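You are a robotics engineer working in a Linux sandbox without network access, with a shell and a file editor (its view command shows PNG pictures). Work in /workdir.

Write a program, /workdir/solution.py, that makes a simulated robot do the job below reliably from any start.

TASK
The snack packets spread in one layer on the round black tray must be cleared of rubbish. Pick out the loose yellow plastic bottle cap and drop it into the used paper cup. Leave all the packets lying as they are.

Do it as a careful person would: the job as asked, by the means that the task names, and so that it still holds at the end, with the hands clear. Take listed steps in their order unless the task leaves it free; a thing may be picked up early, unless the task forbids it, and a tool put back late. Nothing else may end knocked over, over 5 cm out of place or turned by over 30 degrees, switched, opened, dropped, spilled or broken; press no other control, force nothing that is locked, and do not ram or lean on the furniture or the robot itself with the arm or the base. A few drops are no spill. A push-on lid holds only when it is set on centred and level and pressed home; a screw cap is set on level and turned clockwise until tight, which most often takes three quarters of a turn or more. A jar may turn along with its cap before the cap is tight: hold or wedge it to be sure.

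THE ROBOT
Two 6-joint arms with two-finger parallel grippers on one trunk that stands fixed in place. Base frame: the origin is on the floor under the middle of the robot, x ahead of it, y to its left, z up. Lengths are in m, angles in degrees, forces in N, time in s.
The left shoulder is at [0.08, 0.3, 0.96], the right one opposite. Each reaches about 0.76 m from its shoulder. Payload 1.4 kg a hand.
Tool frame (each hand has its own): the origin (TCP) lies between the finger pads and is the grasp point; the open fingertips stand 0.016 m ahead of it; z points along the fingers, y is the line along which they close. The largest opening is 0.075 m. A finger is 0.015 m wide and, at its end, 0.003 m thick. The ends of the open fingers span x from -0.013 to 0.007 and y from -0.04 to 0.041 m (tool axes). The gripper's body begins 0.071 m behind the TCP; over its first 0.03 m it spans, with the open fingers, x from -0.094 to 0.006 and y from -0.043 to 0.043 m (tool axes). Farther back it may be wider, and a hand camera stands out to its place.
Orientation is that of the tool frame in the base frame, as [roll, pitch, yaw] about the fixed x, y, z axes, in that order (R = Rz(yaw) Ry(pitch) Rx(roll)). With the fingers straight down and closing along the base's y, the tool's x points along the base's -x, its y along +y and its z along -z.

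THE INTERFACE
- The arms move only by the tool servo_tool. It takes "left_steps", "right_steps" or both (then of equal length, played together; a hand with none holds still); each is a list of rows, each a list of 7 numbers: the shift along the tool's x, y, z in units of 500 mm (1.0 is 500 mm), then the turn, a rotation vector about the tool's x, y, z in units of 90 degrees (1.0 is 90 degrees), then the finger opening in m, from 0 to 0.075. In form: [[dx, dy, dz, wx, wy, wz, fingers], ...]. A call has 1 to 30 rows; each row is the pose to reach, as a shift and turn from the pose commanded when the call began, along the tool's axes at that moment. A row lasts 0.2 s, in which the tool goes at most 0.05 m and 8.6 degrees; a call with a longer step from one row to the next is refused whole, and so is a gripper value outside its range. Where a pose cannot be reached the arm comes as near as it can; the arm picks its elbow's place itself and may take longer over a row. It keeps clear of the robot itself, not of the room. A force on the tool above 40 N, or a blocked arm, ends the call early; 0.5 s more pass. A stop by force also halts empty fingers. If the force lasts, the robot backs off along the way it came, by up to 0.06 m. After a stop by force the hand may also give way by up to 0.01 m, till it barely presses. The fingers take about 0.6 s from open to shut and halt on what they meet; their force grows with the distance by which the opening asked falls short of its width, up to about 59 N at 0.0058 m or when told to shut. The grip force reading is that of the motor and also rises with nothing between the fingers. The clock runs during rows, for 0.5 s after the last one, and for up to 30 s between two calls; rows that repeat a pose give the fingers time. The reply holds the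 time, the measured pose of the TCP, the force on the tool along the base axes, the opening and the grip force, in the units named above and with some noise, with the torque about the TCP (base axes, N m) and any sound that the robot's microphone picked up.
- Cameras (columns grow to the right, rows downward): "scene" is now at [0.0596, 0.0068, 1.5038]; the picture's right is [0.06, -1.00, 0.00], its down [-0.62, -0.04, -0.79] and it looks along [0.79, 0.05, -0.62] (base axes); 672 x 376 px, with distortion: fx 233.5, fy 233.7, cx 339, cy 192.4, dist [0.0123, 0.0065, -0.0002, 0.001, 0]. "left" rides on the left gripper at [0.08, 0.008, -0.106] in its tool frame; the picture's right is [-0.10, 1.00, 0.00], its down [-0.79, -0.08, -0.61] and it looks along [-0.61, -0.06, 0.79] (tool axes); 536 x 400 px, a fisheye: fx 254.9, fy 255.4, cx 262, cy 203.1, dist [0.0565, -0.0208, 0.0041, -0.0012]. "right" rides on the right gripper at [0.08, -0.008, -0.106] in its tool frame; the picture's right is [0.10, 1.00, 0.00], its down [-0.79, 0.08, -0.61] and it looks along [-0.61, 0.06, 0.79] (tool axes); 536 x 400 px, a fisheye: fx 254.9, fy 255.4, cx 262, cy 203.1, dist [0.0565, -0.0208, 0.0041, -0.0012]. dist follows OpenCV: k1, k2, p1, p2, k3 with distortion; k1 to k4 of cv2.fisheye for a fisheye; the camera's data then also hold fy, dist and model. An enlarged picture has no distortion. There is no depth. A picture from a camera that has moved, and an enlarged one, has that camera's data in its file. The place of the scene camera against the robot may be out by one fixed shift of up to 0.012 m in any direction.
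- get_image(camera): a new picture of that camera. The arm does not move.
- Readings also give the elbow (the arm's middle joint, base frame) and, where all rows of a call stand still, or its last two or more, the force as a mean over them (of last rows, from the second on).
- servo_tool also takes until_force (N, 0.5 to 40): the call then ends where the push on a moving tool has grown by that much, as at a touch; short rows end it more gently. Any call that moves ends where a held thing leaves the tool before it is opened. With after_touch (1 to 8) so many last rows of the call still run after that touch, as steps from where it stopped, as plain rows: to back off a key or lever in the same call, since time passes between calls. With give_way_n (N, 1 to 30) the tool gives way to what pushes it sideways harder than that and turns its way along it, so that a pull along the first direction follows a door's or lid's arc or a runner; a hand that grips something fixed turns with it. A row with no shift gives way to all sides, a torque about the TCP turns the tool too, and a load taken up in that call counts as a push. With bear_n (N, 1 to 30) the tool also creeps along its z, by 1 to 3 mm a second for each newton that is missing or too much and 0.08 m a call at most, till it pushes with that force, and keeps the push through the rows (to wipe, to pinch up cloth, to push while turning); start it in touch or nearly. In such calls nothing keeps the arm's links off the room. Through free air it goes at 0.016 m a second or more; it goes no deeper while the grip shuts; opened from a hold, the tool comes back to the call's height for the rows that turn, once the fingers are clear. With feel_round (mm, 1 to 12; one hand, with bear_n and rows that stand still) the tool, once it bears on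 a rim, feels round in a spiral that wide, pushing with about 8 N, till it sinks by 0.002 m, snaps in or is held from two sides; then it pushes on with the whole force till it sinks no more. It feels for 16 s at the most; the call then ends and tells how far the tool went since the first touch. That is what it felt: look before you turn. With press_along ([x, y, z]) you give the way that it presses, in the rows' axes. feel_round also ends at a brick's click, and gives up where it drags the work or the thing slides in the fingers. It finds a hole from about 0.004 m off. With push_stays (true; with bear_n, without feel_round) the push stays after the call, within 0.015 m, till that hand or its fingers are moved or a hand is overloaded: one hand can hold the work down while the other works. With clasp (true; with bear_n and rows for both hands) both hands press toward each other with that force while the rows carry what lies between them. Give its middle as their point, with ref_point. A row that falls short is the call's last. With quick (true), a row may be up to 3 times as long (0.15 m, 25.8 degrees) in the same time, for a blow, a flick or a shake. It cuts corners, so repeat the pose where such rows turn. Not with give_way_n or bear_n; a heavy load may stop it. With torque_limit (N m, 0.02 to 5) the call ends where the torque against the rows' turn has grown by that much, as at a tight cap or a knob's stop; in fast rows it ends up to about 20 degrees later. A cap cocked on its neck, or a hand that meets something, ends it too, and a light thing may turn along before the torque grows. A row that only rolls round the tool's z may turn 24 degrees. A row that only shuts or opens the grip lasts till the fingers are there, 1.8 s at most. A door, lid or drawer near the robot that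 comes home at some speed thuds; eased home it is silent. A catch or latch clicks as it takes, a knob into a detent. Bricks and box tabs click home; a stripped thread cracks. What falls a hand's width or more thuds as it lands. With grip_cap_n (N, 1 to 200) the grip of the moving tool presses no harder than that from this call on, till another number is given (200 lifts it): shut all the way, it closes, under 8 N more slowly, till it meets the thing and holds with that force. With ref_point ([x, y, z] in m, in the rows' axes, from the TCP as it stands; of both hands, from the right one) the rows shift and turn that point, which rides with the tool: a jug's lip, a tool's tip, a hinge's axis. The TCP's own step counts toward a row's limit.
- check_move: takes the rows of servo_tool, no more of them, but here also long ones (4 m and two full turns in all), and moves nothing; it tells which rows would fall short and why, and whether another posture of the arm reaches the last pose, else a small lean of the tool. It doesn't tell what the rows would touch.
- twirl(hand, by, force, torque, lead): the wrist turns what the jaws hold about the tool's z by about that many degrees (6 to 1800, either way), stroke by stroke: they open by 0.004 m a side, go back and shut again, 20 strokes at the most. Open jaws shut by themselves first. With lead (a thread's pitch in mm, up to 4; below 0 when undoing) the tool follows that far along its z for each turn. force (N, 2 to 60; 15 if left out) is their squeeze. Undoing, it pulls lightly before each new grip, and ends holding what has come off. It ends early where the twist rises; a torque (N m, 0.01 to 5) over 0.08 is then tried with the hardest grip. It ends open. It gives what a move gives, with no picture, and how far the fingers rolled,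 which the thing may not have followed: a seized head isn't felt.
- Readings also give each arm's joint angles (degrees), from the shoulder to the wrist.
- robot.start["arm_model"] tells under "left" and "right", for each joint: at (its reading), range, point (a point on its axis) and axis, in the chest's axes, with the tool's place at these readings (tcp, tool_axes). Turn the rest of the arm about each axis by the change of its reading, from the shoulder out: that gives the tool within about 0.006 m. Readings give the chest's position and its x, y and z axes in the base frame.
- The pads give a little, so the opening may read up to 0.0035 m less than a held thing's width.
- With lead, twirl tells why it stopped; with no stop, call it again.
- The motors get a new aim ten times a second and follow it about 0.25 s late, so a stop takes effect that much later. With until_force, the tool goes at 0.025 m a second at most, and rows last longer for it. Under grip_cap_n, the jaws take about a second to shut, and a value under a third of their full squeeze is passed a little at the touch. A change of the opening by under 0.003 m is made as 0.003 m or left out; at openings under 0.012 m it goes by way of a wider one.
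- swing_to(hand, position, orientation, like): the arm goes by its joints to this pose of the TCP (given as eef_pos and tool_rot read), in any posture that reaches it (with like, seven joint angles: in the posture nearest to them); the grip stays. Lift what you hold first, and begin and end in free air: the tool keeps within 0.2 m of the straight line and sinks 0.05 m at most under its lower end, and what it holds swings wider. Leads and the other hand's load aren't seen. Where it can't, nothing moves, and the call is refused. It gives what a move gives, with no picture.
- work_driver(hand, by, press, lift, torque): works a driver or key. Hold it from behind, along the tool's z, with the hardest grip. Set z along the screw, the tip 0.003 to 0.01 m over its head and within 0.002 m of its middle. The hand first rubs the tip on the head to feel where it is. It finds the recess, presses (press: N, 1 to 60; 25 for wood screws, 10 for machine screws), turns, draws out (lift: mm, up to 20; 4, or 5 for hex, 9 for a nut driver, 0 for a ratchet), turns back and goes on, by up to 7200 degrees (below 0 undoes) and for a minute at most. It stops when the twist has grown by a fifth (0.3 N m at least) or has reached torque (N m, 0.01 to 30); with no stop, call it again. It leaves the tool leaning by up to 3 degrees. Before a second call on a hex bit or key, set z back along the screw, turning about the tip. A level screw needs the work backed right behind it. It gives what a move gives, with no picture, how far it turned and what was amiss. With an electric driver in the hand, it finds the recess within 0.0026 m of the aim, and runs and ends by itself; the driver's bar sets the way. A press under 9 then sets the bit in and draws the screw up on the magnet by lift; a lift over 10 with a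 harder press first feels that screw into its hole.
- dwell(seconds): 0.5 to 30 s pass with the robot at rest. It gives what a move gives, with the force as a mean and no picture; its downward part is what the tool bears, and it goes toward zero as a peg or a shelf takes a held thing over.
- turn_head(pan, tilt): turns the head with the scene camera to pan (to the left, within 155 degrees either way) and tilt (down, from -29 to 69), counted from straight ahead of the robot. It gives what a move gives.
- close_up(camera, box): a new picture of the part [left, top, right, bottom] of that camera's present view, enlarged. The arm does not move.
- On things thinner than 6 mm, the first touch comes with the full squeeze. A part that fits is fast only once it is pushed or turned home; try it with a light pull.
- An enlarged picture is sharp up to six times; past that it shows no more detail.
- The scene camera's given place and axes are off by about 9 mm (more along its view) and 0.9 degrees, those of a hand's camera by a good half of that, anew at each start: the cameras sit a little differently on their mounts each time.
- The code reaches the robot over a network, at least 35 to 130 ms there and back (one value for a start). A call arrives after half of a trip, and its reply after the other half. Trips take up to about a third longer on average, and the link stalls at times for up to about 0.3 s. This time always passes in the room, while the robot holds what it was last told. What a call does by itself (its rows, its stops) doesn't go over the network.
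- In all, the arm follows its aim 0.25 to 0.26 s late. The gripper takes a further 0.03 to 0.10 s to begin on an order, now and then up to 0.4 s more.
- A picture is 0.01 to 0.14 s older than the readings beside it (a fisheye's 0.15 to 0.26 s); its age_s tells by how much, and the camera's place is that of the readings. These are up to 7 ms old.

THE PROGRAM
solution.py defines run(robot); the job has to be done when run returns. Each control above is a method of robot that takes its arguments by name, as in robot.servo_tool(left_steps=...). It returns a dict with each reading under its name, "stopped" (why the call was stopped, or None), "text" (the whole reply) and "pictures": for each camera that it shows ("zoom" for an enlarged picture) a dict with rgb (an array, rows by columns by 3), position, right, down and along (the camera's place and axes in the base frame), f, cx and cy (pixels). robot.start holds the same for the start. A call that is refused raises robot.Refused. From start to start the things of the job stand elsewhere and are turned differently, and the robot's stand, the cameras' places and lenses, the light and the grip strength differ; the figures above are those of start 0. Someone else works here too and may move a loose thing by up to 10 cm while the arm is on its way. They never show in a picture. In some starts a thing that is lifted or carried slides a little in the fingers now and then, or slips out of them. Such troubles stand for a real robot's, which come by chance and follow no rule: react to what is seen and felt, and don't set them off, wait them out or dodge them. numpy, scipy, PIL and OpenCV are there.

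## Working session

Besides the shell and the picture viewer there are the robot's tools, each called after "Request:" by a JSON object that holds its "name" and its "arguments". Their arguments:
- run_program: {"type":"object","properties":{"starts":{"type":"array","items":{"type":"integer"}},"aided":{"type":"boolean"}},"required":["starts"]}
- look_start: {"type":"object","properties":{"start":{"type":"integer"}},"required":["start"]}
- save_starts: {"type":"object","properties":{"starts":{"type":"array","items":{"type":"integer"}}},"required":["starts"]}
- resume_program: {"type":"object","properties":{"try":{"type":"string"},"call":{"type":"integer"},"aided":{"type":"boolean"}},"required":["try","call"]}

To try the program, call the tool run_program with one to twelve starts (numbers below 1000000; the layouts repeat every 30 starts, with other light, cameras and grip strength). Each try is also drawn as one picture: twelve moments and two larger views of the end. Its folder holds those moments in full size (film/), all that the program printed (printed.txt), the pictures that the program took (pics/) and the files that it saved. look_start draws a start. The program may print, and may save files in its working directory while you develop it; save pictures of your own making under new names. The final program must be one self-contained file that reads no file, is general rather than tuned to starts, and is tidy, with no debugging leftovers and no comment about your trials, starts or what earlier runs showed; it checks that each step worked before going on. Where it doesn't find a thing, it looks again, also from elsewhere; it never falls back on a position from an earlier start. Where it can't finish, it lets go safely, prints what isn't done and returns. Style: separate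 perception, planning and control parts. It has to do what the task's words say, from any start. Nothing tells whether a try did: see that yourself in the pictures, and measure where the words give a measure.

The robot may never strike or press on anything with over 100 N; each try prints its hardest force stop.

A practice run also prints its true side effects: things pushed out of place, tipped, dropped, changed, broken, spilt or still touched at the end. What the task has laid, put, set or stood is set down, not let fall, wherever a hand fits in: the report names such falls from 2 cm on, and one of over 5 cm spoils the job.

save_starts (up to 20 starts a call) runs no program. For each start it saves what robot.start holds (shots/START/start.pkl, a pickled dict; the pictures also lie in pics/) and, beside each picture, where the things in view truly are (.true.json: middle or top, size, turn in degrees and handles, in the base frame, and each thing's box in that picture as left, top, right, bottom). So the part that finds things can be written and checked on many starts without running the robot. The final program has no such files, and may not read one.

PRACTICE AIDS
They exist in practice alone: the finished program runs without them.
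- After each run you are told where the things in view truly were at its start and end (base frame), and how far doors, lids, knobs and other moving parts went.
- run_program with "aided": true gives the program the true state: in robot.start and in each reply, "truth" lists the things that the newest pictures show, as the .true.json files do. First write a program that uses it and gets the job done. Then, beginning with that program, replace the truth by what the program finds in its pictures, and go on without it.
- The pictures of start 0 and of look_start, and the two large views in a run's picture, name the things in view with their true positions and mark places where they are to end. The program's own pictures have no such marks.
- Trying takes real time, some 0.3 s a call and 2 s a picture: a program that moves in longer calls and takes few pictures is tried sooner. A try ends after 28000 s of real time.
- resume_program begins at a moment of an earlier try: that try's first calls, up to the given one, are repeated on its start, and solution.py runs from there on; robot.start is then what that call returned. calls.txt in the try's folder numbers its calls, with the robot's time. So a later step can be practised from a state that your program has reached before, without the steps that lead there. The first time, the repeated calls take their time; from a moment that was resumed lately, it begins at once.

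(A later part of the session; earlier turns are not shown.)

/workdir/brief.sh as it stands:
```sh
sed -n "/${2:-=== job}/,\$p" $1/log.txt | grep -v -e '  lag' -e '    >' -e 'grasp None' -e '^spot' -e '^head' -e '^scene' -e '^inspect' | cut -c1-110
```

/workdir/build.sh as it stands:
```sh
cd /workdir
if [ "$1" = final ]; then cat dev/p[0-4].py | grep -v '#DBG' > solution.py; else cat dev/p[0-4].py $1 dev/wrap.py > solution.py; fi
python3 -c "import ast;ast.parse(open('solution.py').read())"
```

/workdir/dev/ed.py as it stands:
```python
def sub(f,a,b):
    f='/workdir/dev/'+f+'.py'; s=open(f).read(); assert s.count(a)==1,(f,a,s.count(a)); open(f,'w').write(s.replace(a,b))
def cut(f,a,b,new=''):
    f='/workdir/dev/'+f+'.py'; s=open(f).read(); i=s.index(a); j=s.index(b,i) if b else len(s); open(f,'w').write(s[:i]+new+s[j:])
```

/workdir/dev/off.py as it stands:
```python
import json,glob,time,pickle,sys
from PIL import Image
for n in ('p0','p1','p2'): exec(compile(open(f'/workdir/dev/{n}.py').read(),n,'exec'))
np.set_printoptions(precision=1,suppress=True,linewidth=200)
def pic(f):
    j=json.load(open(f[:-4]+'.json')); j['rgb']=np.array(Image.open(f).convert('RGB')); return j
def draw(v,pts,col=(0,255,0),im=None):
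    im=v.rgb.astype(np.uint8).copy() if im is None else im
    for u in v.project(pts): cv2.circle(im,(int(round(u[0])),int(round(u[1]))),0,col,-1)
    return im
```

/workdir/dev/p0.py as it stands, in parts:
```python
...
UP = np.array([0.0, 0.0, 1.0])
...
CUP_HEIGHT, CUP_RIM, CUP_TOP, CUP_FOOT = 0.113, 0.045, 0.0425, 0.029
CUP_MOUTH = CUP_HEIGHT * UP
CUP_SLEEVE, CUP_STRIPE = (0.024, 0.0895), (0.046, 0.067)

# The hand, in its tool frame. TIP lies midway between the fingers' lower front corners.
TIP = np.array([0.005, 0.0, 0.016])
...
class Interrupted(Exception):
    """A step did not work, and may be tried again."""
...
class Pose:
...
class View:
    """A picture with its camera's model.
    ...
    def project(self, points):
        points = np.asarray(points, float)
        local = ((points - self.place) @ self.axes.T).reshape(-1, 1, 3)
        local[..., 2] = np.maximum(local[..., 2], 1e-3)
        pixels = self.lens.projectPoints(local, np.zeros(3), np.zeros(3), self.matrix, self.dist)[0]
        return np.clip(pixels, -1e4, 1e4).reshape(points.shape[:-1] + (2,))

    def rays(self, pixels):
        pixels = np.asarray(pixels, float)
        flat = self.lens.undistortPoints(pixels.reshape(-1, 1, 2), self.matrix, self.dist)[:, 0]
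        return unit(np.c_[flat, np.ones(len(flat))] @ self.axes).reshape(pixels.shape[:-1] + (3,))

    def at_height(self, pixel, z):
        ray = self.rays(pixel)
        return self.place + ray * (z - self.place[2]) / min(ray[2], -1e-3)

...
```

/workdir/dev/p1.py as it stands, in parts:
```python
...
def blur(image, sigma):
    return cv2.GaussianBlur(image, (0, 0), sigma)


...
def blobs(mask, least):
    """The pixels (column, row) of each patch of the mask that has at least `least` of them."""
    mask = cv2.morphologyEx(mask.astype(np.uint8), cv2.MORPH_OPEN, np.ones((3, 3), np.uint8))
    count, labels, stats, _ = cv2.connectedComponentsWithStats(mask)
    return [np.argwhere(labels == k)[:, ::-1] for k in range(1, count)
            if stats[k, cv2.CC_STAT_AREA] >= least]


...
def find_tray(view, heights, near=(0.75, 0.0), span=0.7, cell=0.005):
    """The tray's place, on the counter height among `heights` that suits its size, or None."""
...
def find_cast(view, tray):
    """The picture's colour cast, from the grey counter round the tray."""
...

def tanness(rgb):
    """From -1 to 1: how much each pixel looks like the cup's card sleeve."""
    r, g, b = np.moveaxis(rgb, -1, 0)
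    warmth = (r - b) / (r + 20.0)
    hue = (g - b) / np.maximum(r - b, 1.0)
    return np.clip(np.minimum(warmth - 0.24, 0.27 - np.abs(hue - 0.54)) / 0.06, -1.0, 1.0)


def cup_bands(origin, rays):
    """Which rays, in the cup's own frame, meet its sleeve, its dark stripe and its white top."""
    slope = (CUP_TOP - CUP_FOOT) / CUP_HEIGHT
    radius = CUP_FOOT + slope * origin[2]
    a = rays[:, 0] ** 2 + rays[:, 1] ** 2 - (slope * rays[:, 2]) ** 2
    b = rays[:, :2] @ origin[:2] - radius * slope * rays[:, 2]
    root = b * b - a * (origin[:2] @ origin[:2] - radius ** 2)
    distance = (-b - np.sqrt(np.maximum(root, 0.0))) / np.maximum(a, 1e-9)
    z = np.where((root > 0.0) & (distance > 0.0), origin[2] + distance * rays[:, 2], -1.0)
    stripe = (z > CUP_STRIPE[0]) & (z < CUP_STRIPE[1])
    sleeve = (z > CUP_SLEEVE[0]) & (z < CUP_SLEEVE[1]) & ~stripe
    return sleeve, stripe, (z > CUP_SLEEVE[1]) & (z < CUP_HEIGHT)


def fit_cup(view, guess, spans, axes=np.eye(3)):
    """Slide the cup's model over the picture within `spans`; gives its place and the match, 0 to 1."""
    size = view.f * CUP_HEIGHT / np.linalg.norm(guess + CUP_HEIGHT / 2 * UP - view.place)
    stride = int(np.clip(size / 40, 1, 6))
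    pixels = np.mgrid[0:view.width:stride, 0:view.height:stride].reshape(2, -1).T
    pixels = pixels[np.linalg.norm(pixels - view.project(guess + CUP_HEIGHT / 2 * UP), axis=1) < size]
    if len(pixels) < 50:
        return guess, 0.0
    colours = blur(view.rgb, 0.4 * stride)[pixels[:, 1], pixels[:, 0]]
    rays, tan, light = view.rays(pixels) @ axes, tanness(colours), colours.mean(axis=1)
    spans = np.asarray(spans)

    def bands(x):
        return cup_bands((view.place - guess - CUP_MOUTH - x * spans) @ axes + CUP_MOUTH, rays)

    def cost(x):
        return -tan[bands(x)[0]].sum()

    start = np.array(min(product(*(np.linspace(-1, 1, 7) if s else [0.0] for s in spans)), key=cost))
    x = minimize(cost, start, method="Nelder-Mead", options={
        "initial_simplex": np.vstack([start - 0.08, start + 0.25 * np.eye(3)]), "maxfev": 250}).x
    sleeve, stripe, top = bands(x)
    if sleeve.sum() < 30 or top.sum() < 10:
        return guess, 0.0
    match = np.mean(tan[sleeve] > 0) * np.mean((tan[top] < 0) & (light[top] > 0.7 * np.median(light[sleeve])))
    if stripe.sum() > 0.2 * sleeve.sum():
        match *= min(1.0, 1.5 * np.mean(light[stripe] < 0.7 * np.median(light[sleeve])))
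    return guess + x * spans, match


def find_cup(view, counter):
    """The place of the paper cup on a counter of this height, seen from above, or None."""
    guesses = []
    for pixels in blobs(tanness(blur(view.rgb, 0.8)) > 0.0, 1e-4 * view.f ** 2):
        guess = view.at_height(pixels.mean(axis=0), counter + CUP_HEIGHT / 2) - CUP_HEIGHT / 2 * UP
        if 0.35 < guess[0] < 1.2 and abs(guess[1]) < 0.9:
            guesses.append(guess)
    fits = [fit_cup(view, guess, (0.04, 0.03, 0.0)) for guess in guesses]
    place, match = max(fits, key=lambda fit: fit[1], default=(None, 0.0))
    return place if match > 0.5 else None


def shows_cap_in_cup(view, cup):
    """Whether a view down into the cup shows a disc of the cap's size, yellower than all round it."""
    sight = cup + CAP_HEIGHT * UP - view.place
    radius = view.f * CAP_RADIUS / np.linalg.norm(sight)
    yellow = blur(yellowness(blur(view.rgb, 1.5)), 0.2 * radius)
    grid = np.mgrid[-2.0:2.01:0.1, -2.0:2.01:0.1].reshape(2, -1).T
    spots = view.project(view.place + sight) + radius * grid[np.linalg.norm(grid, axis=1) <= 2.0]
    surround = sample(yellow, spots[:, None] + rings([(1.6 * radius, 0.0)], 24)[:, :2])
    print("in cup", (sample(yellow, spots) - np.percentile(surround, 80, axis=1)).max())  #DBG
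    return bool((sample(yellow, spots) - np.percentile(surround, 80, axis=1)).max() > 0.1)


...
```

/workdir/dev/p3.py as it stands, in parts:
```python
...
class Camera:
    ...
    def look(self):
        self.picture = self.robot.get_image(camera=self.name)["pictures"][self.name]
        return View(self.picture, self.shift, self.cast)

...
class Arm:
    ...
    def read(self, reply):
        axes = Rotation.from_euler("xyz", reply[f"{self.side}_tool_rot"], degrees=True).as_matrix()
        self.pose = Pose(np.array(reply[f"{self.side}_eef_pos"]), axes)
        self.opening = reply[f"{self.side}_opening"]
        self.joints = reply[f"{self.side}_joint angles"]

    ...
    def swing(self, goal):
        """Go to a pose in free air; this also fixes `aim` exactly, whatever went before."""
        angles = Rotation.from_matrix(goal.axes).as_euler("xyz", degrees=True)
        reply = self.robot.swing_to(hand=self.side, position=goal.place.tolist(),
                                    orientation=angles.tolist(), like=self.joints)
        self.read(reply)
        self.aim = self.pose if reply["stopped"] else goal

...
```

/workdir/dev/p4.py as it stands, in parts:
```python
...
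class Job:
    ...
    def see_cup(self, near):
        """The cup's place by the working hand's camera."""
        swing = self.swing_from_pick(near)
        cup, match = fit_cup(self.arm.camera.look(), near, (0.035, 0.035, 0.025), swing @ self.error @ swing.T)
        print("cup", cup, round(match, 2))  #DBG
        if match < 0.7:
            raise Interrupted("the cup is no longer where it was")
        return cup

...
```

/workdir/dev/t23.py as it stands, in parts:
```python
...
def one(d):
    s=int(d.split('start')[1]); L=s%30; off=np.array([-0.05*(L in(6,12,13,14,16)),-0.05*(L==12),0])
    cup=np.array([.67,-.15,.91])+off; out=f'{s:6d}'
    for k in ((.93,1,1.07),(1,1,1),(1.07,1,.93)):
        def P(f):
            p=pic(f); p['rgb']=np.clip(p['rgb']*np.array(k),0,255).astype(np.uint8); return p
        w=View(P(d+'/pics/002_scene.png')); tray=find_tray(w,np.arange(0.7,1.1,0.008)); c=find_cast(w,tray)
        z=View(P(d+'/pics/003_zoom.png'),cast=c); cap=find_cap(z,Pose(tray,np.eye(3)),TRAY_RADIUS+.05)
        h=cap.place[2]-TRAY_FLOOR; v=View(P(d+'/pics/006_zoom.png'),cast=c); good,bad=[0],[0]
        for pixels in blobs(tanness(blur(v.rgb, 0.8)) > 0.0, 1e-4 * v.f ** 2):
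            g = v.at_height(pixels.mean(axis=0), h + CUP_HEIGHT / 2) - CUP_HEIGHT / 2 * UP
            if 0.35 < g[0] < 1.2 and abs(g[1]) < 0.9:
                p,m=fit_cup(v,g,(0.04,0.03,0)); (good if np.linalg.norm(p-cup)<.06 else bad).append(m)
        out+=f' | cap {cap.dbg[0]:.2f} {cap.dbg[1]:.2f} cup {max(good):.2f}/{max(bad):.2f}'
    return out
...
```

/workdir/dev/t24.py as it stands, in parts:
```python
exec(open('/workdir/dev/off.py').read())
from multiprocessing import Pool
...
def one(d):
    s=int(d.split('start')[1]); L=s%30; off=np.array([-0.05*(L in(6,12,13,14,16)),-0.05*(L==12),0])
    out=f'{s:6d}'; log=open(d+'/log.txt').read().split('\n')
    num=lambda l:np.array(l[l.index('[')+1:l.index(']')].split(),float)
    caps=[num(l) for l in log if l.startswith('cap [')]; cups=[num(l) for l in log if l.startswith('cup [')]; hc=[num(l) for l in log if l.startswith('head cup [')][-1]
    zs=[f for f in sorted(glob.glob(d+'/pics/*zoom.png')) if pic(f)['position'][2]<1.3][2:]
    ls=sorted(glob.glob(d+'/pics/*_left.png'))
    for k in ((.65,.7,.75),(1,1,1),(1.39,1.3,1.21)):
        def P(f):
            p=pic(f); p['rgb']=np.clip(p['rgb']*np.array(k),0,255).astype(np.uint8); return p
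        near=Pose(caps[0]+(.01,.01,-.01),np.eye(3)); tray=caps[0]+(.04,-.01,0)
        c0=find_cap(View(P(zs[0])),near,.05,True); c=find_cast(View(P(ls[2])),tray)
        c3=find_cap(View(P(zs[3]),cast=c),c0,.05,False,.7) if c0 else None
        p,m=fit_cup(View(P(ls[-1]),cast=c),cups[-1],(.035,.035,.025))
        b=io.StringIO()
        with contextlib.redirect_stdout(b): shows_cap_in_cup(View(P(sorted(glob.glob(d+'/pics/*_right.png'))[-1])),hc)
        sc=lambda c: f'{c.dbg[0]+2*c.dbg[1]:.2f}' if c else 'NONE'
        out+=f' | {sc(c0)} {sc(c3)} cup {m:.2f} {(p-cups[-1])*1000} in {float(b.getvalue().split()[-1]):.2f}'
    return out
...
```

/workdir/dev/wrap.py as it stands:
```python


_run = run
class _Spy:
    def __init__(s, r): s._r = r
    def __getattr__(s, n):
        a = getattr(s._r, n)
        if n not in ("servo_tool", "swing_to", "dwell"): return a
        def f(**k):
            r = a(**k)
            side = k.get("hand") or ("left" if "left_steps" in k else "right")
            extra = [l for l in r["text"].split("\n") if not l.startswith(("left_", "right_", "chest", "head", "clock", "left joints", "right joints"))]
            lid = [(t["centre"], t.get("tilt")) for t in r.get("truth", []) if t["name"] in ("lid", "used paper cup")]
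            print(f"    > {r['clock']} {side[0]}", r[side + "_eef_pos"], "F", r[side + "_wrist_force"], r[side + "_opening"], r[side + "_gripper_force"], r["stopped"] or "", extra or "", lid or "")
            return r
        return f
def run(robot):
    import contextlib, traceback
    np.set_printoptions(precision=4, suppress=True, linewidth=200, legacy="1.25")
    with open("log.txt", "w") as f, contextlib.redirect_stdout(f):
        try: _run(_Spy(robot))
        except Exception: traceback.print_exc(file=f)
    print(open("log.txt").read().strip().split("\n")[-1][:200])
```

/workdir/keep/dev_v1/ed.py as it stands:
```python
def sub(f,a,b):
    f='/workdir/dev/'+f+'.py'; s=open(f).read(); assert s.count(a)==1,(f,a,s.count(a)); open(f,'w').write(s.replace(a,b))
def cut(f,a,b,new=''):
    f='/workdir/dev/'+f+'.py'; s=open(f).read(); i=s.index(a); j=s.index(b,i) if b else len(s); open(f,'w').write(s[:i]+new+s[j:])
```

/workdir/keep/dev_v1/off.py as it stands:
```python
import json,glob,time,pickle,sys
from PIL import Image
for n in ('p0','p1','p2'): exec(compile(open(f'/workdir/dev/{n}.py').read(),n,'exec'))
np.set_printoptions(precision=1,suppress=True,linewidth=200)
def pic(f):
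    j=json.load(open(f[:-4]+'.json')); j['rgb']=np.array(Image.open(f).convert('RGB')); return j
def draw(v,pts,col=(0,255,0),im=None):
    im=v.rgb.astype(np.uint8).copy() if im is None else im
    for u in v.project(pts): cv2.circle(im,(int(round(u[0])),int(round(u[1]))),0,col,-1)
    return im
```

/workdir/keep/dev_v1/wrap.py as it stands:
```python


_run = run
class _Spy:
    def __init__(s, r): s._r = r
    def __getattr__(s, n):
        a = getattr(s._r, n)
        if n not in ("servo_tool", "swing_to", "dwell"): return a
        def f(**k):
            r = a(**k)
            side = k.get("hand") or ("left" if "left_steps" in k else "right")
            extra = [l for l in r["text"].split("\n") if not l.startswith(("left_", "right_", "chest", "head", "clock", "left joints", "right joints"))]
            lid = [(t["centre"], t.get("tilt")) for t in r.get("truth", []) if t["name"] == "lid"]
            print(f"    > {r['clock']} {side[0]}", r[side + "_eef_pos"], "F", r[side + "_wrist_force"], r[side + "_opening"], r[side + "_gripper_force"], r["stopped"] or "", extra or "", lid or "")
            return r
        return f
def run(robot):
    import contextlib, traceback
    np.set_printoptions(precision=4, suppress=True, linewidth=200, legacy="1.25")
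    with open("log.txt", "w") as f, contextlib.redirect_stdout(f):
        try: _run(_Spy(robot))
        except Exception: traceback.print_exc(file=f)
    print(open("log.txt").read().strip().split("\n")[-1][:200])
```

Request:
{"name": "run_program", "arguments": {"starts": [63,64,65,67,68,69], "aided": true}}

```text
start 63: the program ran to its end; ended at 205 s after 176 calls; force stops 0; side effects: none; picture: runs/025_start63/film.png
truly, at the start (base frame, m): lid middle [0.69, 0.15, 0.921], turned 0.0 degrees; used paper cup middle [0.67, -0.15, 0.967], turned 0.0 degrees; peanut packet middle [0.691, 0.238, 0.928], turned 90.0 degrees; peanut packet middle [0.691, 0.045, 0.928], turned 90.0 degrees; bean packet middle [0.818, 0.172, 0.928], turned 1.0 degrees; tumbler middle [0.67, 0.45, 0.956], turned 0.0 degrees; kitchen scale tare button middle [0.614, 0.595, 0.929], slid to -0.0 (shut 0.0, open 0.002); round tray middle [0.733, 0.14, 0.922], turned 0.0 degrees; top counter drawer middle [0.775, 0.47, 0.778], slid to 0.0 (shut 0.0, open 0.475)
truly, at the end (base frame, m): lid middle [0.675, 0.15, 0.921], turned 0.0 degrees; used paper cup middle [0.67, -0.15, 0.967], turned 0.0 degrees; peanut packet middle [0.692, 0.237, 0.928], turned 90.0 degrees; peanut packet middle [0.692, 0.045, 0.928], turned 90.0 degrees; bean packet middle [0.824, 0.17, 0.928], turned 5.0 degrees; tumbler middle [0.67, 0.45, 0.956], turned 0.0 degrees; round tray middle [0.734, 0.14, 0.922], turned 0.0 degrees
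truly, parts that move: kitchen scale tare button slides from 0 (shut) to 2 (open) mm: -0 at the start, -0 to -0 on the way, -0 at the end; top counter drawer slides from 0 (shut) to 475 (open) mm: 0 at the start, 0 to 0 on the way, 0 at the end; second counter drawer slides from 0 (shut) to 475 (open) mm: 0 at the start, 0 to 0 on the way, 0 at the end
Not done too many attempts went wrong

start 64: the program ran to its end; ended at 103 s after 77 calls; force stops 0; side effects: none; picture: runs/025_start64/film.png
truly, at the start (base frame, m): lid middle [0.69, 0.15, 0.921], turned 0.0 degrees; used paper cup middle [0.67, -0.15, 0.967], turned 0.0 degrees; peanut packet middle [0.691, 0.238, 0.928], turned 90.0 degrees; peanut packet middle [0.691, 0.045, 0.928], turned 90.0 degrees; bean packet middle [0.818, 0.172, 0.928], turned 1.0 degrees; tumbler middle [0.67, 0.45, 0.956], turned 0.0 degrees; kitchen scale tare button middle [0.614, 0.595, 0.929], slid to -0.0 (shut 0.0, open 0.002); round tray middle [0.733, 0.14, 0.922], turned 0.0 degrees; top counter drawer middle [0.775, 0.47, 0.778], slid to 0.0 (shut 0.0, open 0.475)
truly, at the end (base frame, m): lid middle [0.679, -0.153, 0.923], turned -26.0 degrees; used paper cup middle [0.672, -0.151, 0.967], turned -1.0 degrees; peanut packet middle [0.686, 0.238, 0.928], turned 90.0 degrees; peanut packet middle [0.687, 0.045, 0.928], turned 90.0 degrees; bean packet middle [0.814, 0.172, 0.928], turned 1.0 degrees; tumbler middle [0.67, 0.45, 0.956], turned 0.0 degrees; round tray middle [0.728, 0.141, 0.922], turned 0.0 degrees
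truly, parts that move: kitchen scale tare button slides from 0 (shut) to 2 (open) mm: -0 at the start, -0 to -0 on the way, -0 at the end; top counter drawer slides from 0 (shut) to 475 (open) mm: 0 at the start, 0 to 0 on the way, 0 at the end; second counter drawer slides from 0 (shut) to 475 (open) mm: 0 at the start, 0 to 0 on the way, 0 at the end; spray bottle trigger turns from 0 (shut) to 20 (open) degrees: -0 at the start, -0 to -0 on the way, -0 at the end
The cap is in the cup.

start 65: the program ran to its end; ended at 67 s after 56 calls; force stops 0; side effects: none; picture: runs/025_start65/film.png
truly, at the start (base frame, m): lid middle [0.69, 0.15, 0.921], turned 0.0 degrees; used paper cup middle [0.67, -0.15, 0.967], turned 0.0 degrees; peanut packet middle [0.691, 0.238, 0.928], turned 90.0 degrees; peanut packet middle [0.691, 0.045, 0.928], turned 90.0 degrees; bean packet middle [0.818, 0.172, 0.928], turned 1.0 degrees; tumbler middle [0.67, 0.45, 0.956], turned 0.0 degrees; kitchen scale tare button middle [0.614, 0.595, 0.929], slid to -0.0 (shut 0.0, open 0.002); round tray middle [0.733, 0.14, 0.922], turned 0.0 degrees; top counter drawer middle [0.775, 0.47, 0.778], slid to 0.0 (shut 0.0, open 0.475)
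truly, at the end (base frame, m): lid middle [0.69, 0.15, 0.921], turned 0.0 degrees; used paper cup middle [0.67, -0.15, 0.967], turned 0.0 degrees; peanut packet middle [0.692, 0.238, 0.928], turned 90.0 degrees; peanut packet middle [0.692, 0.045, 0.928], turned 90.0 degrees; bean packet middle [0.819, 0.172, 0.928], turned 1.0 degrees; tumbler middle [0.67, 0.45, 0.956], turned 0.0 degrees; round tray middle [0.733, 0.14, 0.922], turned 0.0 degrees
truly, parts that move: kitchen scale tare button slides from 0 (shut) to 2 (open) mm: -0 at the start, -0 to -0 on the way, -0 at the end; top counter drawer slides from 0 (shut) to 475 (open) mm: 0 at the start, 0 to 0 on the way, 0 at the end; second counter drawer slides from 0 (shut) to 475 (open) mm: 0 at the start, 0 to 0 on the way, 0 at the end
Not done of a test

start 67: the program ran to its end; ended at 65 s after 56 calls; force stops 0; side effects: none; picture: runs/025_start67/film.png
truly, at the start (base frame, m): lid middle [0.69, 0.15, 0.921], turned 0.0 degrees; used paper cup middle [0.67, -0.15, 0.967], turned 0.0 degrees; peanut packet middle [0.691, 0.238, 0.928], turned 90.0 degrees; peanut packet middle [0.691, 0.045, 0.928], turned 90.0 degrees; bean packet middle [0.818, 0.172, 0.928], turned 1.0 degrees; tumbler middle [0.67, 0.45, 0.956], turned 0.0 degrees; kitchen scale tare button middle [0.614, 0.595, 0.929], slid to -0.0 (shut 0.0, open 0.002); round tray middle [0.733, 0.14, 0.922], turned 0.0 degrees; top counter drawer middle [0.775, 0.47, 0.778], slid to 0.0 (shut 0.0, open 0.475)
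truly, at the end (base frame, m): lid middle [0.694, 0.151, 0.921], turned 0.0 degrees; used paper cup middle [0.67, -0.15, 0.967], turned 0.0 degrees; peanut packet middle [0.692, 0.238, 0.928], turned 90.0 degrees; peanut packet middle [0.692, 0.045, 0.928], turned 90.0 degrees; bean packet middle [0.819, 0.172, 0.928], turned 1.0 degrees; tumbler middle [0.67, 0.45, 0.956], turned 0.0 degrees; round tray middle [0.733, 0.14, 0.922], turned 0.0 degrees
truly, parts that move: kitchen scale tare button slides from 0 (shut) to 2 (open) mm: -0 at the start, -0 to -0 on the way, -0 at the end; top counter drawer slides from 0 (shut) to 475 (open) mm: 0 at the start, 0 to 0 on the way, 0 at the end; second counter drawer slides from 0 (shut) to 475 (open) mm: 0 at the start, 0 to 0 on the way, 0 at the end
Not done of a test

start 68: the program ran to its end; ended at 149 s after 119 calls; force stops 0; side effects: none; picture: runs/025_start68/film.png
truly, at the start (base frame, m): lid middle [0.69, 0.15, 0.921], turned 0.0 degrees; used paper cup middle [0.67, -0.15, 0.967], turned 0.0 degrees; peanut packet middle [0.691, 0.238, 0.928], turned 90.0 degrees; peanut packet middle [0.691, 0.045, 0.928], turned 90.0 degrees; bean packet middle [0.818, 0.172, 0.928], turned 1.0 degrees; tumbler middle [0.67, 0.45, 0.956], turned 0.0 degrees; kitchen scale tare button middle [0.614, 0.595, 0.929], slid to -0.0 (shut 0.0, open 0.002); round tray middle [0.733, 0.14, 0.922], turned 0.0 degrees; top counter drawer middle [0.775, 0.47, 0.778], slid to 0.0 (shut 0.0, open 0.475)
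truly, at the end (base frame, m): lid middle [0.678, -0.155, 0.923], turned -29.0 degrees; used paper cup middle [0.671, -0.151, 0.967], turned -1.0 degrees; peanut packet middle [0.691, 0.238, 0.928], turned 90.0 degrees; peanut packet middle [0.691, 0.045, 0.928], turned 90.0 degrees; bean packet middle [0.82, 0.172, 0.928], turned 2.0 degrees; tumbler middle [0.67, 0.45, 0.956], turned 0.0 degrees; round tray middle [0.733, 0.14, 0.922], turned 0.0 degrees
truly, parts that move: kitchen scale tare button slides from 0 (shut) to 2 (open) mm: -0 at the start, -0 to -0 on the way, -0 at the end; top counter drawer slides from 0 (shut) to 475 (open) mm: 0 at the start, 0 to 0 on the way, 0 at the end; second counter drawer slides from 0 (shut) to 475 (open) mm: 0 at the start, 0 to 0 on the way, 0 at the end
The cap is in the cup.

start 69: the program ran to its end; ended at 102 s after 77 calls; force stops 0; side effects: none; picture: runs/025_start69/film.png
truly, at the start (base frame, m): lid middle [0.69, 0.15, 0.921], turned 0.0 degrees; used paper cup middle [0.67, -0.15, 0.967], turned 0.0 degrees; peanut packet middle [0.691, 0.238, 0.928], turned 90.0 degrees; peanut packet middle [0.691, 0.045, 0.928], turned 90.0 degrees; bean packet middle [0.818, 0.172, 0.928], turned 1.0 degrees; tumbler middle [0.67, 0.45, 0.956], turned 0.0 degrees; kitchen scale tare button middle [0.614, 0.595, 0.929], slid to -0.0 (shut 0.0, open 0.002); round tray middle [0.733, 0.14, 0.922], turned 0.0 degrees; top counter drawer middle [0.775, 0.47, 0.778], slid to 0.0 (shut 0.0, open 0.475)
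truly, at the end (base frame, m): lid middle [0.678, -0.155, 0.923], turned -30.0 degrees; used paper cup middle [0.672, -0.151, 0.967], turned -1.0 degrees; peanut packet middle [0.689, 0.238, 0.928], turned 90.0 degrees; peanut packet middle [0.689, 0.045, 0.928], turned 90.0 degrees; bean packet middle [0.816, 0.172, 0.928], turned 1.0 degrees; tumbler middle [0.67, 0.45, 0.956], turned 0.0 degrees; round tray middle [0.731, 0.14, 0.922], turned 0.0 degrees
truly, parts that move: kitchen scale tare button slides from 0 (shut) to 2 (open) mm: -0 at the start, -0 to -0 on the way, -0 at the end; top counter drawer slides from 0 (shut) to 475 (open) mm: 0 at the start, 0 to 0 on the way, 0 at the end; second counter drawer slides from 0 (shut) to 475 (open) mm: 0 at the start, 0 to 0 on the way, 0 at the end; spray bottle trigger turns from 0 (shut) to 20 (open) degrees: -0 at the start, -0 to -0 on the way, -0 at the end
The cap is in the cup.
```

```bash
cd /workdir && sh brief.sh runs/025_start63 | grep -v -e ^cast | head -70
```

```text
=== job
cap [0.7469 0.1331 0.9083] [1.3 2.1 0. ] [-153.5   44.7  137. ] (0.99, 0.6, 'U')
Starting afresh: the cap is no longer where it was.
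cap [0.7474 0.1331 0.9079] [1.3 2.  0. ] [-154.    44.9  139.4] (0.99, 0.6, 'U')
bias [-6.9404 -1.7584 -3.0838] tray [-0.0174  0.0032 -0.004 ]
touch (0.012, 85, 16.2)
cap [0.754  0.1357 0.9117] [2.  0.8 0.1] [-18.5   3.6  83.5] (1.0, 0.6, 'U')
touch (0.012, 85, 14.8)
cap [0.7553 0.1376 0.9121] [2.  0.8 0.1] [ 4.1 -4.  46.5] (1.0, 0.6, 'U')
  grasp (10, 48.0, 0.0, 0.066, 0.6, 6.1)
draw to [0.6853 0.1376 0.9121]
Starting afresh: the cap had to be drawn nearer.
cap [0.6742 0.1483 0.91  ] [1.4 1.8 0. ] [-82.2  29.5 139.2] (0.99, 0.6, 'U')
bias [-7.598  -1.9855 -2.1626] tray [ 0.0552 -0.0103 -0.004 ]
  grasp (0, 42.7, 0.0, 0.066, 15.9, 7.6)
cap [0.6768 0.1484 0.9114] [1.4 1.9 0. ] [-33.7   9.8  57.2] (0.99, 0.6, 'U')
  grasp (0, 43.5, 0.0, 0.066, 15.7, 7.2)
cap [0.6778 0.1489 0.9116] [1.4 1.9 0. ] [-14.3   3.9  28. ] (0.99, 0.57, 'U')
  grasp (0, 43.8, 0.0, 0.066, 15.7, 7.1)
cap [0.6806 0.1488 0.9116] [1.4 1.9 0. ] [-1.1  0.2  1. ] (0.98, 0.49, 'U')
cap [0.6432 0.1571 0.9692] [ 1.6  3.8 -0.1] [0.1 0.5 0.6] (0.82, 0.51, 'U')
cap [ 0.621  -0.1055  1.0563] [-18.4 -39.4 -20.9] [-0.4  0.5  1.2] (0.84, 0.53, 'U')
cup [ 0.6689 -0.1437  0.908 ] 0.55
Starting afresh: the cup is no longer where it was.
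cap [0.4525 0.2993 1.1106] [ -1.9 -14.9  13.7] [-0.5  0.2  1. ] (0.86, 0.6, 'U')
cap [ 0.6206 -0.1049  1.0597] [-18.9 -40.2 -20.8] [-0.4  0.2  1.5] (0.84, 0.53, 'U')
cup [ 0.6663 -0.1419  0.9078] 0.56
Starting afresh: the cup is no longer where it was.
cap [0.4537 0.299  1.1111] [ -1.7 -15.2  13.7] [-0.6  0.6  1.1] (0.86, 0.6, 'U')
cap [ 0.6213 -0.1051  1.0609] [-18.6 -40.2 -20.6] [-0.2  0.3  1.1] (0.86, 0.53, 'U')
cup [ 0.6665 -0.1406  0.9077] 0.54
Starting afresh: the cup is no longer where it was.
cap [0.4529 0.2989 1.1113] [ -1.9 -14.7  13.6] [-0.6  0.7  0.8] (0.84, 0.6, 'U')
cap [ 0.6224 -0.105   1.0604] [-18.8 -40.1 -20.7] [-0.3  0.7  1.1] (0.82, 0.52, 'U')
cup [ 0.665  -0.1406  0.908 ] 0.53
Starting afresh: the cup is no longer where it was.
cap [0.4525 0.2984 1.1114] [ -1.9 -15.   13.7] [-0.3  0.6  0.8] (0.84, 0.61, 'U')
cap [ 0.6208 -0.1055  1.0612] [-18.8 -40.  -20.6] [-0.4  0.4  1. ] (0.92, 0.53, 'U')
cup [ 0.6701 -0.1439  0.9084] 0.56
Starting afresh: the cup is no longer where it was.
cap [0.4526 0.3004 1.1104] [ -1.7 -14.9  14. ] [-0.4  0.5  1.2] (0.84, 0.6, 'U')
cap [ 0.6199 -0.1056  1.0618] [-18.6 -40.4 -20.8] [-0.5  0.4  0.9] (0.82, 0.53, 'U')
cup [ 0.666  -0.1417  0.9081] 0.56
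Starting afresh: the cup is no longer where it was.
Not done too many attempts went wrong
```

```bash
cd /workdir && grep cast runs/025_start63/log.txt | head -4; cat > dev/t25.py <<'E'
exec(open('/workdir/dev/off.py').read())
np.set_printoptions(precision=2)
d='runs/025_start63'; log=open(d+'/log.txt').read().split('\n')
num=lambda l:np.array(l[l.index('[')+1:l.index(']')].split(),float)
c=[num(l) for l in log if l.startswith('cast')][-1]; cup=[num(l) for l in log if l.startswith('cup [')][-1]
f=sorted(glob.glob(d+'/pics/*_left.png'))[-1]; v=View(pic(f),cast=c)
p,m=fit_cup(v,cup,(.035,.035,.025)); px=np.mgrid[0:v.width,0:v.height].reshape(2,-1).T
b=blur(v.rgb,1.2); t=tanness(b); im=np.dstack([(t*100+128)]*3).astype(np.uint8)
for k,s in enumerate(cup_bands(v.place-p,v.rays(px))):
    col=b[px[s,1],px[s,0]]; r,g,bl=col.T
    print(k,s.sum(),'light',np.percentile(col.mean(1),[10,30,50,90]),'warm',np.percentile((r-bl)/(r+20),[10,50,90]),'tan',np.mean(tanness(col)>0))
    im[px[s,1],px[s,0],k]=255
print(m); Image.fromarray(np.hstack([np.clip(v.rgb,0,255).astype(np.uint8),im])).save('/tmp/m.png')
E
python3 dev/t25.py
```

```text
cast [0.9951 0.9991 1.0046]
cast [0.9756 1.004  1.0188]
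cast [0.9766 1.003  1.0177]
cast [0.9965 0.9992 1.0023]
0 5512 light [ 66.9   84.84 107.25 119.3 ] warm [0.34 0.55 0.59] tan 0.9317851959361393
1 545 light [25.1  26.71 29.67 53.9 ] warm [-0.01  0.13  0.31] tan 0.1743119266055046
2 5980 light [ 78.25 103.78 119.72 170.88] warm [-0.13  0.13  0.27] tan 0.3269230769230769
0.5756869799422991
```

View /tmp/m.png

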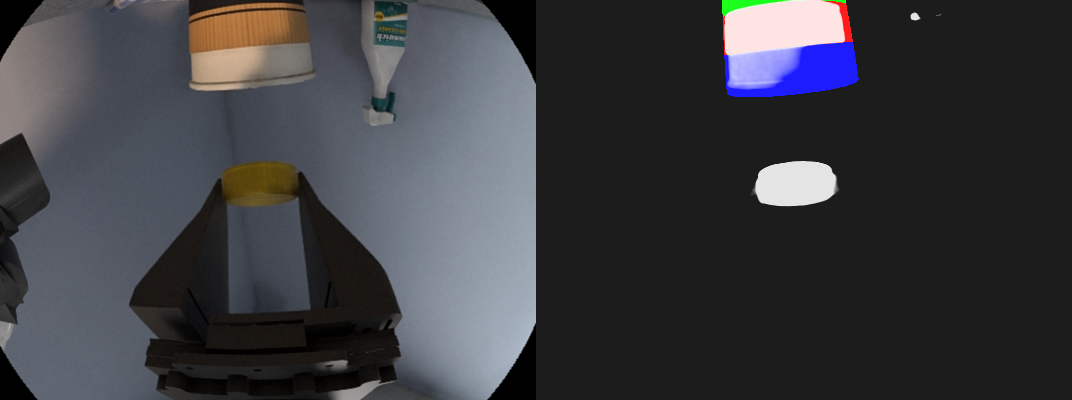

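```bash
cd /workdir && python3 - <<'E'
exec(open('dev/ed.py').read())
sub('p0','''(0.046, 0.067)
''','''(0.046, 0.067)
SLEEVE_WARMTHS = (0.18, 0.26, 0.34, 0.42)  # where card begins and paper ends depends on the light
''')
sub('p1','def tanness(rgb):','def tanness(rgb, least_warmth):')
sub('p1','warmth - 0.24,','warmth - least_warmth,')
sub('p1','def fit_cup(view, guess, spans, axes=np.eye(3)):','def fit_cup(view, guess, spans, warmth, axes):')
sub('p1','tanness(colours),','tanness(colours, warmth),')
cut('p1','def find_cup(','def shows_cap_in_cup','''def best_cup(fits):
    place, match = max(fits, key=lambda fit: fit[1], default=(None, 0.0))
    print("  match", round(match, 2))  #DBG
    return place if match > 0.5 else None


def find_cup(view, counter):
    """The place of the paper cup on a counter of this height, seen from above, or None."""
    fits = []
    for warmth in SLEEVE_WARMTHS:
        for pixels in blobs(tanness(blur(view.rgb, 0.8), warmth) > 0.0, 1e-4 * view.f ** 2):
            guess = view.at_height(pixels.mean(axis=0), counter + CUP_HEIGHT / 2) - CUP_HEIGHT / 2 * UP
            if 0.35 < guess[0] < 1.2 and abs(guess[1]) < 0.9:
                fits.append(fit_cup(view, guess, (0.04, 0.03, 0.0), warmth, np.eye(3)))
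    return best_cup(fits)


def find_cup_near(view, near):
    """The place of the cup, seen from close by, within a few centimetres of the pose `near`, or None."""
    return best_cup(fit_cup(view, near.place, (0.035, 0.035, 0.025), warmth, near.axes)
                    for warmth in SLEEVE_WARMTHS)


''')
cut('p4','''        cup, match = fit_cup(''','''            raise Interrupted("the cup is no longer''','''        cup = find_cup_near(self.arm.camera.look(), Pose(near, swing @ self.error @ swing.T))
        print("cup", cup)  #DBG
        if cup is None:
''')
E
cat > dev/t26.py <<'E'
exec(open('/workdir/dev/off.py').read())
from multiprocessing import Pool
import io,contextlib
np.set_printoptions(precision=0)
def one(d):
    log=open(d+'/log.txt').read().split('\n'); out=d[5:]
    num=lambda l:np.array(l[l.index('[')+1:l.index(']')].split(),float)
    caps=[num(l) for l in log if l.startswith('cap [')]; cups=[num(l) for l in log if l.startswith('cup [')]; sh=[num(l) for l in log if l.startswith('shift')][0]/1000
    ls=sorted(glob.glob(d+'/pics/*_left.png')); c=find_cast(View(pic(ls[2])),caps[0]+(.04,-.01,0))
    v=View(pic(ls[-1]),sh,c)
    for w in SLEEVE_WARMTHS:
        p,m=fit_cup(v,cups[-1],(.035,.035,.025),w,np.eye(3))
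        if w==SLEEVE_WARMTHS[0]: p0=p
        out+=f' | {m:.2f} {(p-p0)*1000}'
    w=View(pic(d+'/pics/002_scene.png')); tray=find_tray(w,np.arange(0.7,1.1,0.008)); hc=[num(l) for l in log if l.startswith('head cup [')][0]
    b=io.StringIO(); t=time.time()
    with contextlib.redirect_stdout(b): p=find_cup(View(pic(d+'/pics/006_zoom.png'),cast=find_cast(w,tray)),hc[2])
    return out+f' || head {b.getvalue().split()[-1]} {(p-hc)*1000} {time.time()-t:.1f}s'
with Pool(4) as p: print('\n'.join(p.map(one,sorted(glob.glob('runs/02[35]_*')))))
E
python3 dev/t26.py
```

```text
023_start120008 | 0.96 [0. 0. 0.] | 0.93 [ 2. -2.  0.] | 0.79 [ 5. -5.  1.] | 0.00 [ 3. -3.  0.] || head 0.94 [-0. -0.  0.] 1.1s
023_start15016 | 0.93 [0. 0. 0.] | 0.98 [ 2. -1.  1.] | 0.92 [ 3. -3. -0.] | 0.00 [ 3. -2. -0.] || head 0.95 [-0. -0.  0.] 1.6s
023_start240009 | 0.98 [0. 0. 0.] | 0.94 [ 2. -1. -0.] | 0.86 [ 4. -3. -0.] | 0.00 [ 2. -0.  1.] || head 0.95 [-0.  0.  0.] 1.4s
023_start306 | 0.93 [0. 0. 0.] | 0.97 [ 1. -1.  1.] | 0.93 [ 3. -3.  0.] | 0.00 [ 3. -2. -1.] || head 0.97 [-0. -0.  0.] 1.8s
023_start33003 | 0.99 [0. 0. 0.] | 0.90 [ 1. -1. -0.] | 0.74 [ 1. -2. -0.] | 0.00 [ 1. -3. -2.] || head 0.94 [1. 2. 0.] 1.9s
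023_start450010 | 0.96 [0. 0. 0.] | 0.93 [ 1. -1.  0.] | 0.76 [ 4. -3.  1.] | 0.00 [ 1. -1. -1.] || head 0.97 [0. 1. 0.] 1.6s
023_start4513 | 0.98 [0. 0. 0.] | 0.99 [ 2. -2. -1.] | 0.97 [ 5. -4. -2.] | 0.00 [ 1. -1. -0.] || head 0.94 [-1.  0.  0.] 2.1s
023_start60007 | 0.94 [0. 0. 0.] | 0.89 [ 1. -0. -0.] | 0.76 [-1. -1. -1.] | 0.00 [-3.  2.  1.] || head 0.96 [0. 0. 0.] 1.8s
023_start720011 | 0.97 [0. 0. 0.] | 0.95 [ 1. -1. -0.] | 0.84 [ 2. -4.  0.] | 0.00 [-1. -0.  0.] || head 0.95 [-1. -0.  0.] 0.7s
023_start9014 | 1.00 [0. 0. 0.] | 0.97 [ 0. -0. -1.] | 0.97 [ 1. -1. -1.] | 0.93 [ 19. -16.  -4.] || head 0.97 [ 0. -0.  0.] 1.4s
023_start912 | 0.95 [0. 0. 0.] | 0.92 [ 1. -1.  0.] | 0.94 [ 14. -10.   3.] | 0.00 [ 2. -4. -2.] || head 0.97 [-1.  0.  0.] 1.5s
023_start990015 | 0.98 [0. 0. 0.] | 0.99 [ 1. -1. -0.] | 0.95 [ 3. -2. -0.] | 0.57 [ 6. -5. -1.] || head 0.95 [-0. -0.  0.] 1.6s
025_start63 | 0.48 [0. 0. 0.] | 0.71 [ 5. -3. -0.] | 0.95 [10. -8. -1.] | 0.94 [ 12. -11.  -1.] || head 0.94 [-1.  1.  0.] 2.2s
025_start64 | 0.96 [0. 0. 0.] | 0.92 [ 1. -1. -1.] | 0.96 [12. -9.  2.] | 0.00 [-0. -1. -0.] || head 0.95 [-0.  0.  0.] 1.2s
025_start65 | 0.98 [0. 0. 0.] | 0.99 [ 3. -2. -0.] | 0.97 [ 3. -2. -0.] | 0.60 [ 22. -22.  -1.] || head 0.95 [0. 0. 0.] 1.5s
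025_start67 | 0.95 [0. 0. 0.] | 0.97 [ 1. -1. -0.] | 0.96 [ 5. -3. -1.] | 0.89 [ 8. -6. -1.] || head 0.96 [1. 1. 0.] 1.5s
025_start68 | 0.96 [0. 0. 0.] | 0.98 [ 2. -0.  0.] | 0.94 [ 5. -3.  0.] | 0.65 [ 24. -21.   3.] || head 0.94 [-1.  1.  0.] 1.6s
025_start69 | 0.98 [0. 0. 0.] | 0.98 [ 1. -1. -0.] | 0.98 [ 3. -2. -1.] | 0.77 [ 17. -18.   0.] || head 0.96 [0. 0. 0.] 0.7s
```

```bash
cd /workdir && python3 - <<'E'
exec(open('dev/ed.py').read())
sub('p0','''SLEEVE_WARMTHS = (0.18, 0.26, 0.34, 0.42)  # where card begins and paper ends depends on the light
''','''SLEEVE_WARMTH = 0.18  # the least at which a colour can be the sleeve's
''')
cut('p1','def tanness(','def cup_bands','''def warmth(rgb):
    return (rgb[..., 0] - rgb[..., 2]) / (rgb[..., 0] + 20.0)


def tanness(rgb, least_warmth):
    """From -1 to 1: how much each pixel looks like the cup's card sleeve."""
    r, g, b = np.moveaxis(rgb, -1, 0)
    hue = (g - b) / np.maximum(r - b, 1.0)
    return np.clip(np.minimum(warmth(rgb) - least_warmth, 0.27 - np.abs(hue - 0.54)) / 0.06, -1.0, 1.0)


''')
cut('p1','def fit_cup(','def shows_cap_in_cup','''def fit_cup(view, guess, spans):
    """Slide the cup's model within `spans` of the pose `guess`; gives its place and the match, 0 to 1.

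    A second round parts the sleeve from the white top by the colours that they show in this light.
    """
    middle = guess.place + CUP_MOUTH / 2
    size = view.f * CUP_HEIGHT / np.linalg.norm(middle - view.place)
    stride = int(np.clip(size / 40, 1, 6))
    pixels = np.mgrid[0:view.width:stride, 0:view.height:stride].reshape(2, -1).T
    pixels = pixels[np.linalg.norm(pixels - view.project(middle), axis=1) < size]
    if len(pixels) < 50:
        return guess.place, 0.0
    colours = blur(view.rgb, 0.4 * stride)[pixels[:, 1], pixels[:, 0]]
    rays, light, spans = view.rays(pixels) @ guess.axes, colours.mean(axis=1), np.asarray(spans)

    def bands(x):
        return cup_bands((view.place - guess.place - CUP_MOUTH - x * spans) @ guess.axes + CUP_MOUTH, rays)

    def cost(x):
        return -tan[bands(x)[0]].sum()

    least_warmth = SLEEVE_WARMTH
    for _ in range(2):
        tan = tanness(colours, least_warmth)
        start = np.array(min(product(*(np.linspace(-1, 1, 7) if s else [0.0] for s in spans)), key=cost))
        x = minimize(cost, start, method="Nelder-Mead", options={
            "initial_simplex": np.vstack([start - 0.08, start + 0.25 * np.eye(3)]), "maxfev": 250}).x
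        sleeve, stripe, top = bands(x)
        if sleeve.sum() < 30 or top.sum() < 10:
            return guess.place, 0.0
        card, paper = np.median(warmth(colours[sleeve])), np.median(warmth(colours[top]))
        least_warmth = max(SLEEVE_WARMTH, (card + paper) / 2)
    dark = light < 0.7 * np.median(light[sleeve])
    match = np.mean(tan[sleeve] > 0) * np.mean((tan[top] < 0) & ~dark[top])
    if stripe.sum() > 0.2 * sleeve.sum():
        match *= min(1.0, 1.5 * np.mean(dark[stripe]))
    return guess.place + x * spans, match


def find_cup(view, counter):
    """The place of the paper cup on a counter of this height, seen from above, or None."""
    fits = []
    for least_warmth in (SLEEVE_WARMTH, SLEEVE_WARMTH + 0.12):
        for pixels in blobs(tanness(blur(view.rgb, 0.8), least_warmth) > 0.0, 1e-4 * view.f ** 2):
            guess = view.at_height(pixels.mean(axis=0), counter + CUP_HEIGHT / 2) - CUP_MOUTH / 2
            if 0.35 < guess[0] < 1.2 and abs(guess[1]) < 0.9:
                fits.append(fit_cup(view, Pose(guess, np.eye(3)), (0.04, 0.03, 0.0)))
    place, match = max(fits, key=lambda fit: fit[1], default=(None, 0.0))
    print("  match", round(match, 2), round(max([m for p, m in fits if np.linalg.norm(p - place) > 0.03], default=0), 2))  #DBG
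    return place if match > CUP_MATCH else None


''')
sub('p0','''the sleeve's
''','''the sleeve's
CUP_MATCH = 0.55  # how well a picture has to match the cup's model
''')
cut('p4','''        cup = find_cup_near(''','''            raise Interrupted("the cup is no longer''','''        guess = Pose(near, swing @ self.error @ swing.T)
        cup, match = fit_cup(self.arm.camera.look(), guess, (0.035, 0.035, 0.025))
        print("cup", cup, round(match, 2))  #DBG
        if match < CUP_MATCH:
''')
E
cat > dev/t26.py <<'E'
exec(open('/workdir/dev/off.py').read())
from multiprocessing import Pool
import io,contextlib
np.set_printoptions(precision=0)
def one(d):
    log=open(d+'/log.txt').read().split('\n'); out=d[5:]
    num=lambda l:np.array(l[l.index('[')+1:l.index(']')].split(),float)
    caps=[num(l) for l in log if l.startswith('cap [')]; cups=[num(l) for l in log if l.startswith('cup [')]; sh=[num(l) for l in log if l.startswith('shift')][0]/1000
    ls=sorted(glob.glob(d+'/pics/*_left.png')); c=find_cast(View(pic(ls[2])),caps[0]+(.04,-.01,0))
    for k in ((1,1,1),(1.1,1,.9),(.9,1,1.1)):
        p,m=fit_cup(View(pic(ls[-1]),sh,c*k),Pose(cups[-1]+(.01,-.01,.005),np.eye(3)),(.035,.035,.025))
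        if k[0]==1: p0=p; out+=f' | {m:.2f} {(p-cups[-1])*1000}'
        else: out+=f' | {m:.2f} {np.linalg.norm(p-p0)*1000:.0f}'
    w=View(pic(d+'/pics/002_scene.png')); tray=find_tray(w,np.arange(0.7,1.1,0.008)); hc=[num(l) for l in log if l.startswith('head cup [')][0]
    for k in ((1,1,1),(1.1,1,.9),(.9,1,1.1)):
        b=io.StringIO()
        with contextlib.redirect_stdout(b): p=find_cup(View(pic(d+'/pics/006_zoom.png'),cast=find_cast(w,tray)*k),hc[2])
        out+=f' || {"/".join(b.getvalue().split()[-2:])} '+('NONE' if p is None else f'{np.linalg.norm(p-hc)*1000:.0f}')
    return out
with Pool(4) as p: print('\n'.join(p.map(one,sorted(glob.glob('runs/02[35]_*')))))
E
python3 dev/t26.py
```

```text
023_start120008 | 0.96 [-3.  3. -0.] | 0.92 15 | 0.95 0 || 0.96/0.15 0 || 0.78/0.25 1 || 0.96/0.12 0
023_start15016 | 0.98 [-4.  3.  2.] | 0.95 3 | 0.96 1 || 0.96/0.14 0 || 0.85/0.31 1 || 0.98/0.15 0
023_start240009 | 0.98 [-2.  1. -0.] | 0.93 5 | 0.98 0 || 0.95/0.16 0 || 0.78/0.14 1 || 0.94/0.3 0
023_start306 | 0.96 [-3.  2.  2.] | 0.96 2 | 0.95 1 || 0.98/0.14 0 || 0.87/0.31 0 || 0.97/0.11 1
023_start33003 | 0.97 [-0.  2.  2.] | 0.86 1 | 0.96 1 || 0.96/0.15 3 || 0.84/0.25 3 || 0.96/0.13 3
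023_start450010 | 0.96 [-1.  1.  1.] | 0.89 4 | 0.95 0 || 0.98/0.16 0 || 0.79/0.23 0 || 0.98/0.12 0
023_start4513 | 1.00 [ 1. -1. -0.] | 0.98 14 | 0.99 2 || 0.95/0.15 0 || 0.79/0.27 1 || 0.94/0.11 0
023_start60007 | 0.94 [ 2. -2. -1.] | 0.87 1 | 0.92 1 || 0.96/0.15 0 || 0.87/0.31 1 || 0.95/0.12 0
023_start720011 | 0.95 [-1.  2. -1.] | 0.89 5 | 0.95 0 || 0.95/0.15 1 || 0.8/0.3 0 || 0.95/0.2 1
023_start9014 | 0.98 [-1.  1.  1.] | 0.97 1 | 0.98 0 || 0.96/0.14 0 || 0.91/0.14 0 || 0.95/0.23 0
023_start912 | 0.95 [-2.  4.  2.] | 0.88 1 | 0.94 0 || 0.96/0.28 1 || 0.8/0.2 1 || 0.96/0.16 1
023_start990015 | 0.96 [-3.  2.  0.] | 0.97 2 | 0.96 1 || 0.96/0.14 1 || 0.89/0.14 0 || 0.96/0.13 0
025_start63 | 0.94 [ 4. -2.  1.] | 0.95 1 | 0.90 2 || 0.95/0.14 1 || 0.94/0.13 1 || 0.15/0.11 NONE
025_start64 | 0.95 [ 0.  1. -0.] | 0.90 1 | 0.95 0 || 0.97/0.14 0 || 0.87/0.13 0 || 0.97/0.15 0
025_start65 | 0.99 [-0.  0.  1.] | 0.99 1 | 0.97 2 || 0.96/0.15 0 || 0.91/0.26 0 || 0.95/0.12 0
025_start67 | 0.96 [-7.  6. -2.] | 0.97 3 | 0.95 2 || 0.91/0.12 0 || 0.97/0.12 2 || 0.68/0.16 0
025_start68 | 0.97 [1. 0. 0.] | 0.96 2 | 0.97 1 || 0.97/0.15 0 || 0.89/0.15 1 || 0.95/0.13 0
025_start69 | 0.98 [ 1. -1. -1.] | 0.98 2 | 0.98 1 || 0.98/0.15 0 || 0.87/0.16 0 || 0.98/0.19 0
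```

```bash
cd /workdir && python3 - <<'E'
exec(open('dev/ed.py').read())
sub('p1','in (SLEEVE_WARMTH, SLEEVE_WARMTH + 0.12):','in SLEEVE_WARMTH + np.array([0.0, 0.12, 0.24]):')
E
sh build.sh; cat > margins.sh <<'E'
for d in "$@"; do L=$d/log.txt; echo "${d#runs/} cup $(grep -e '^cup' $L | awk '{print $NF}' | sort | head -1) head $(grep match $L | awk '{print $2}' | sort | head -1) cap $(grep -e '^cap \[' -e '^spot' $L | sed 's/.*(//;s/,//g' | awk '{print $1+2*$2}' | sort | head -1) in $(grep 'in cup' $L | cut -c8-11 | tr '\n' ' ') h $(grep '^miss' $L | tail -1 | awk '{print substr($NF,1,5)}') none $(grep -c -e 'cap None' -e 'cup None' $L) shifts $(grep -c ^shift $L) afresh $(grep -c afresh $L) $(grep bias $L | head -1 | cut -c1-36)"; done
E
```

```text
(no output)
```

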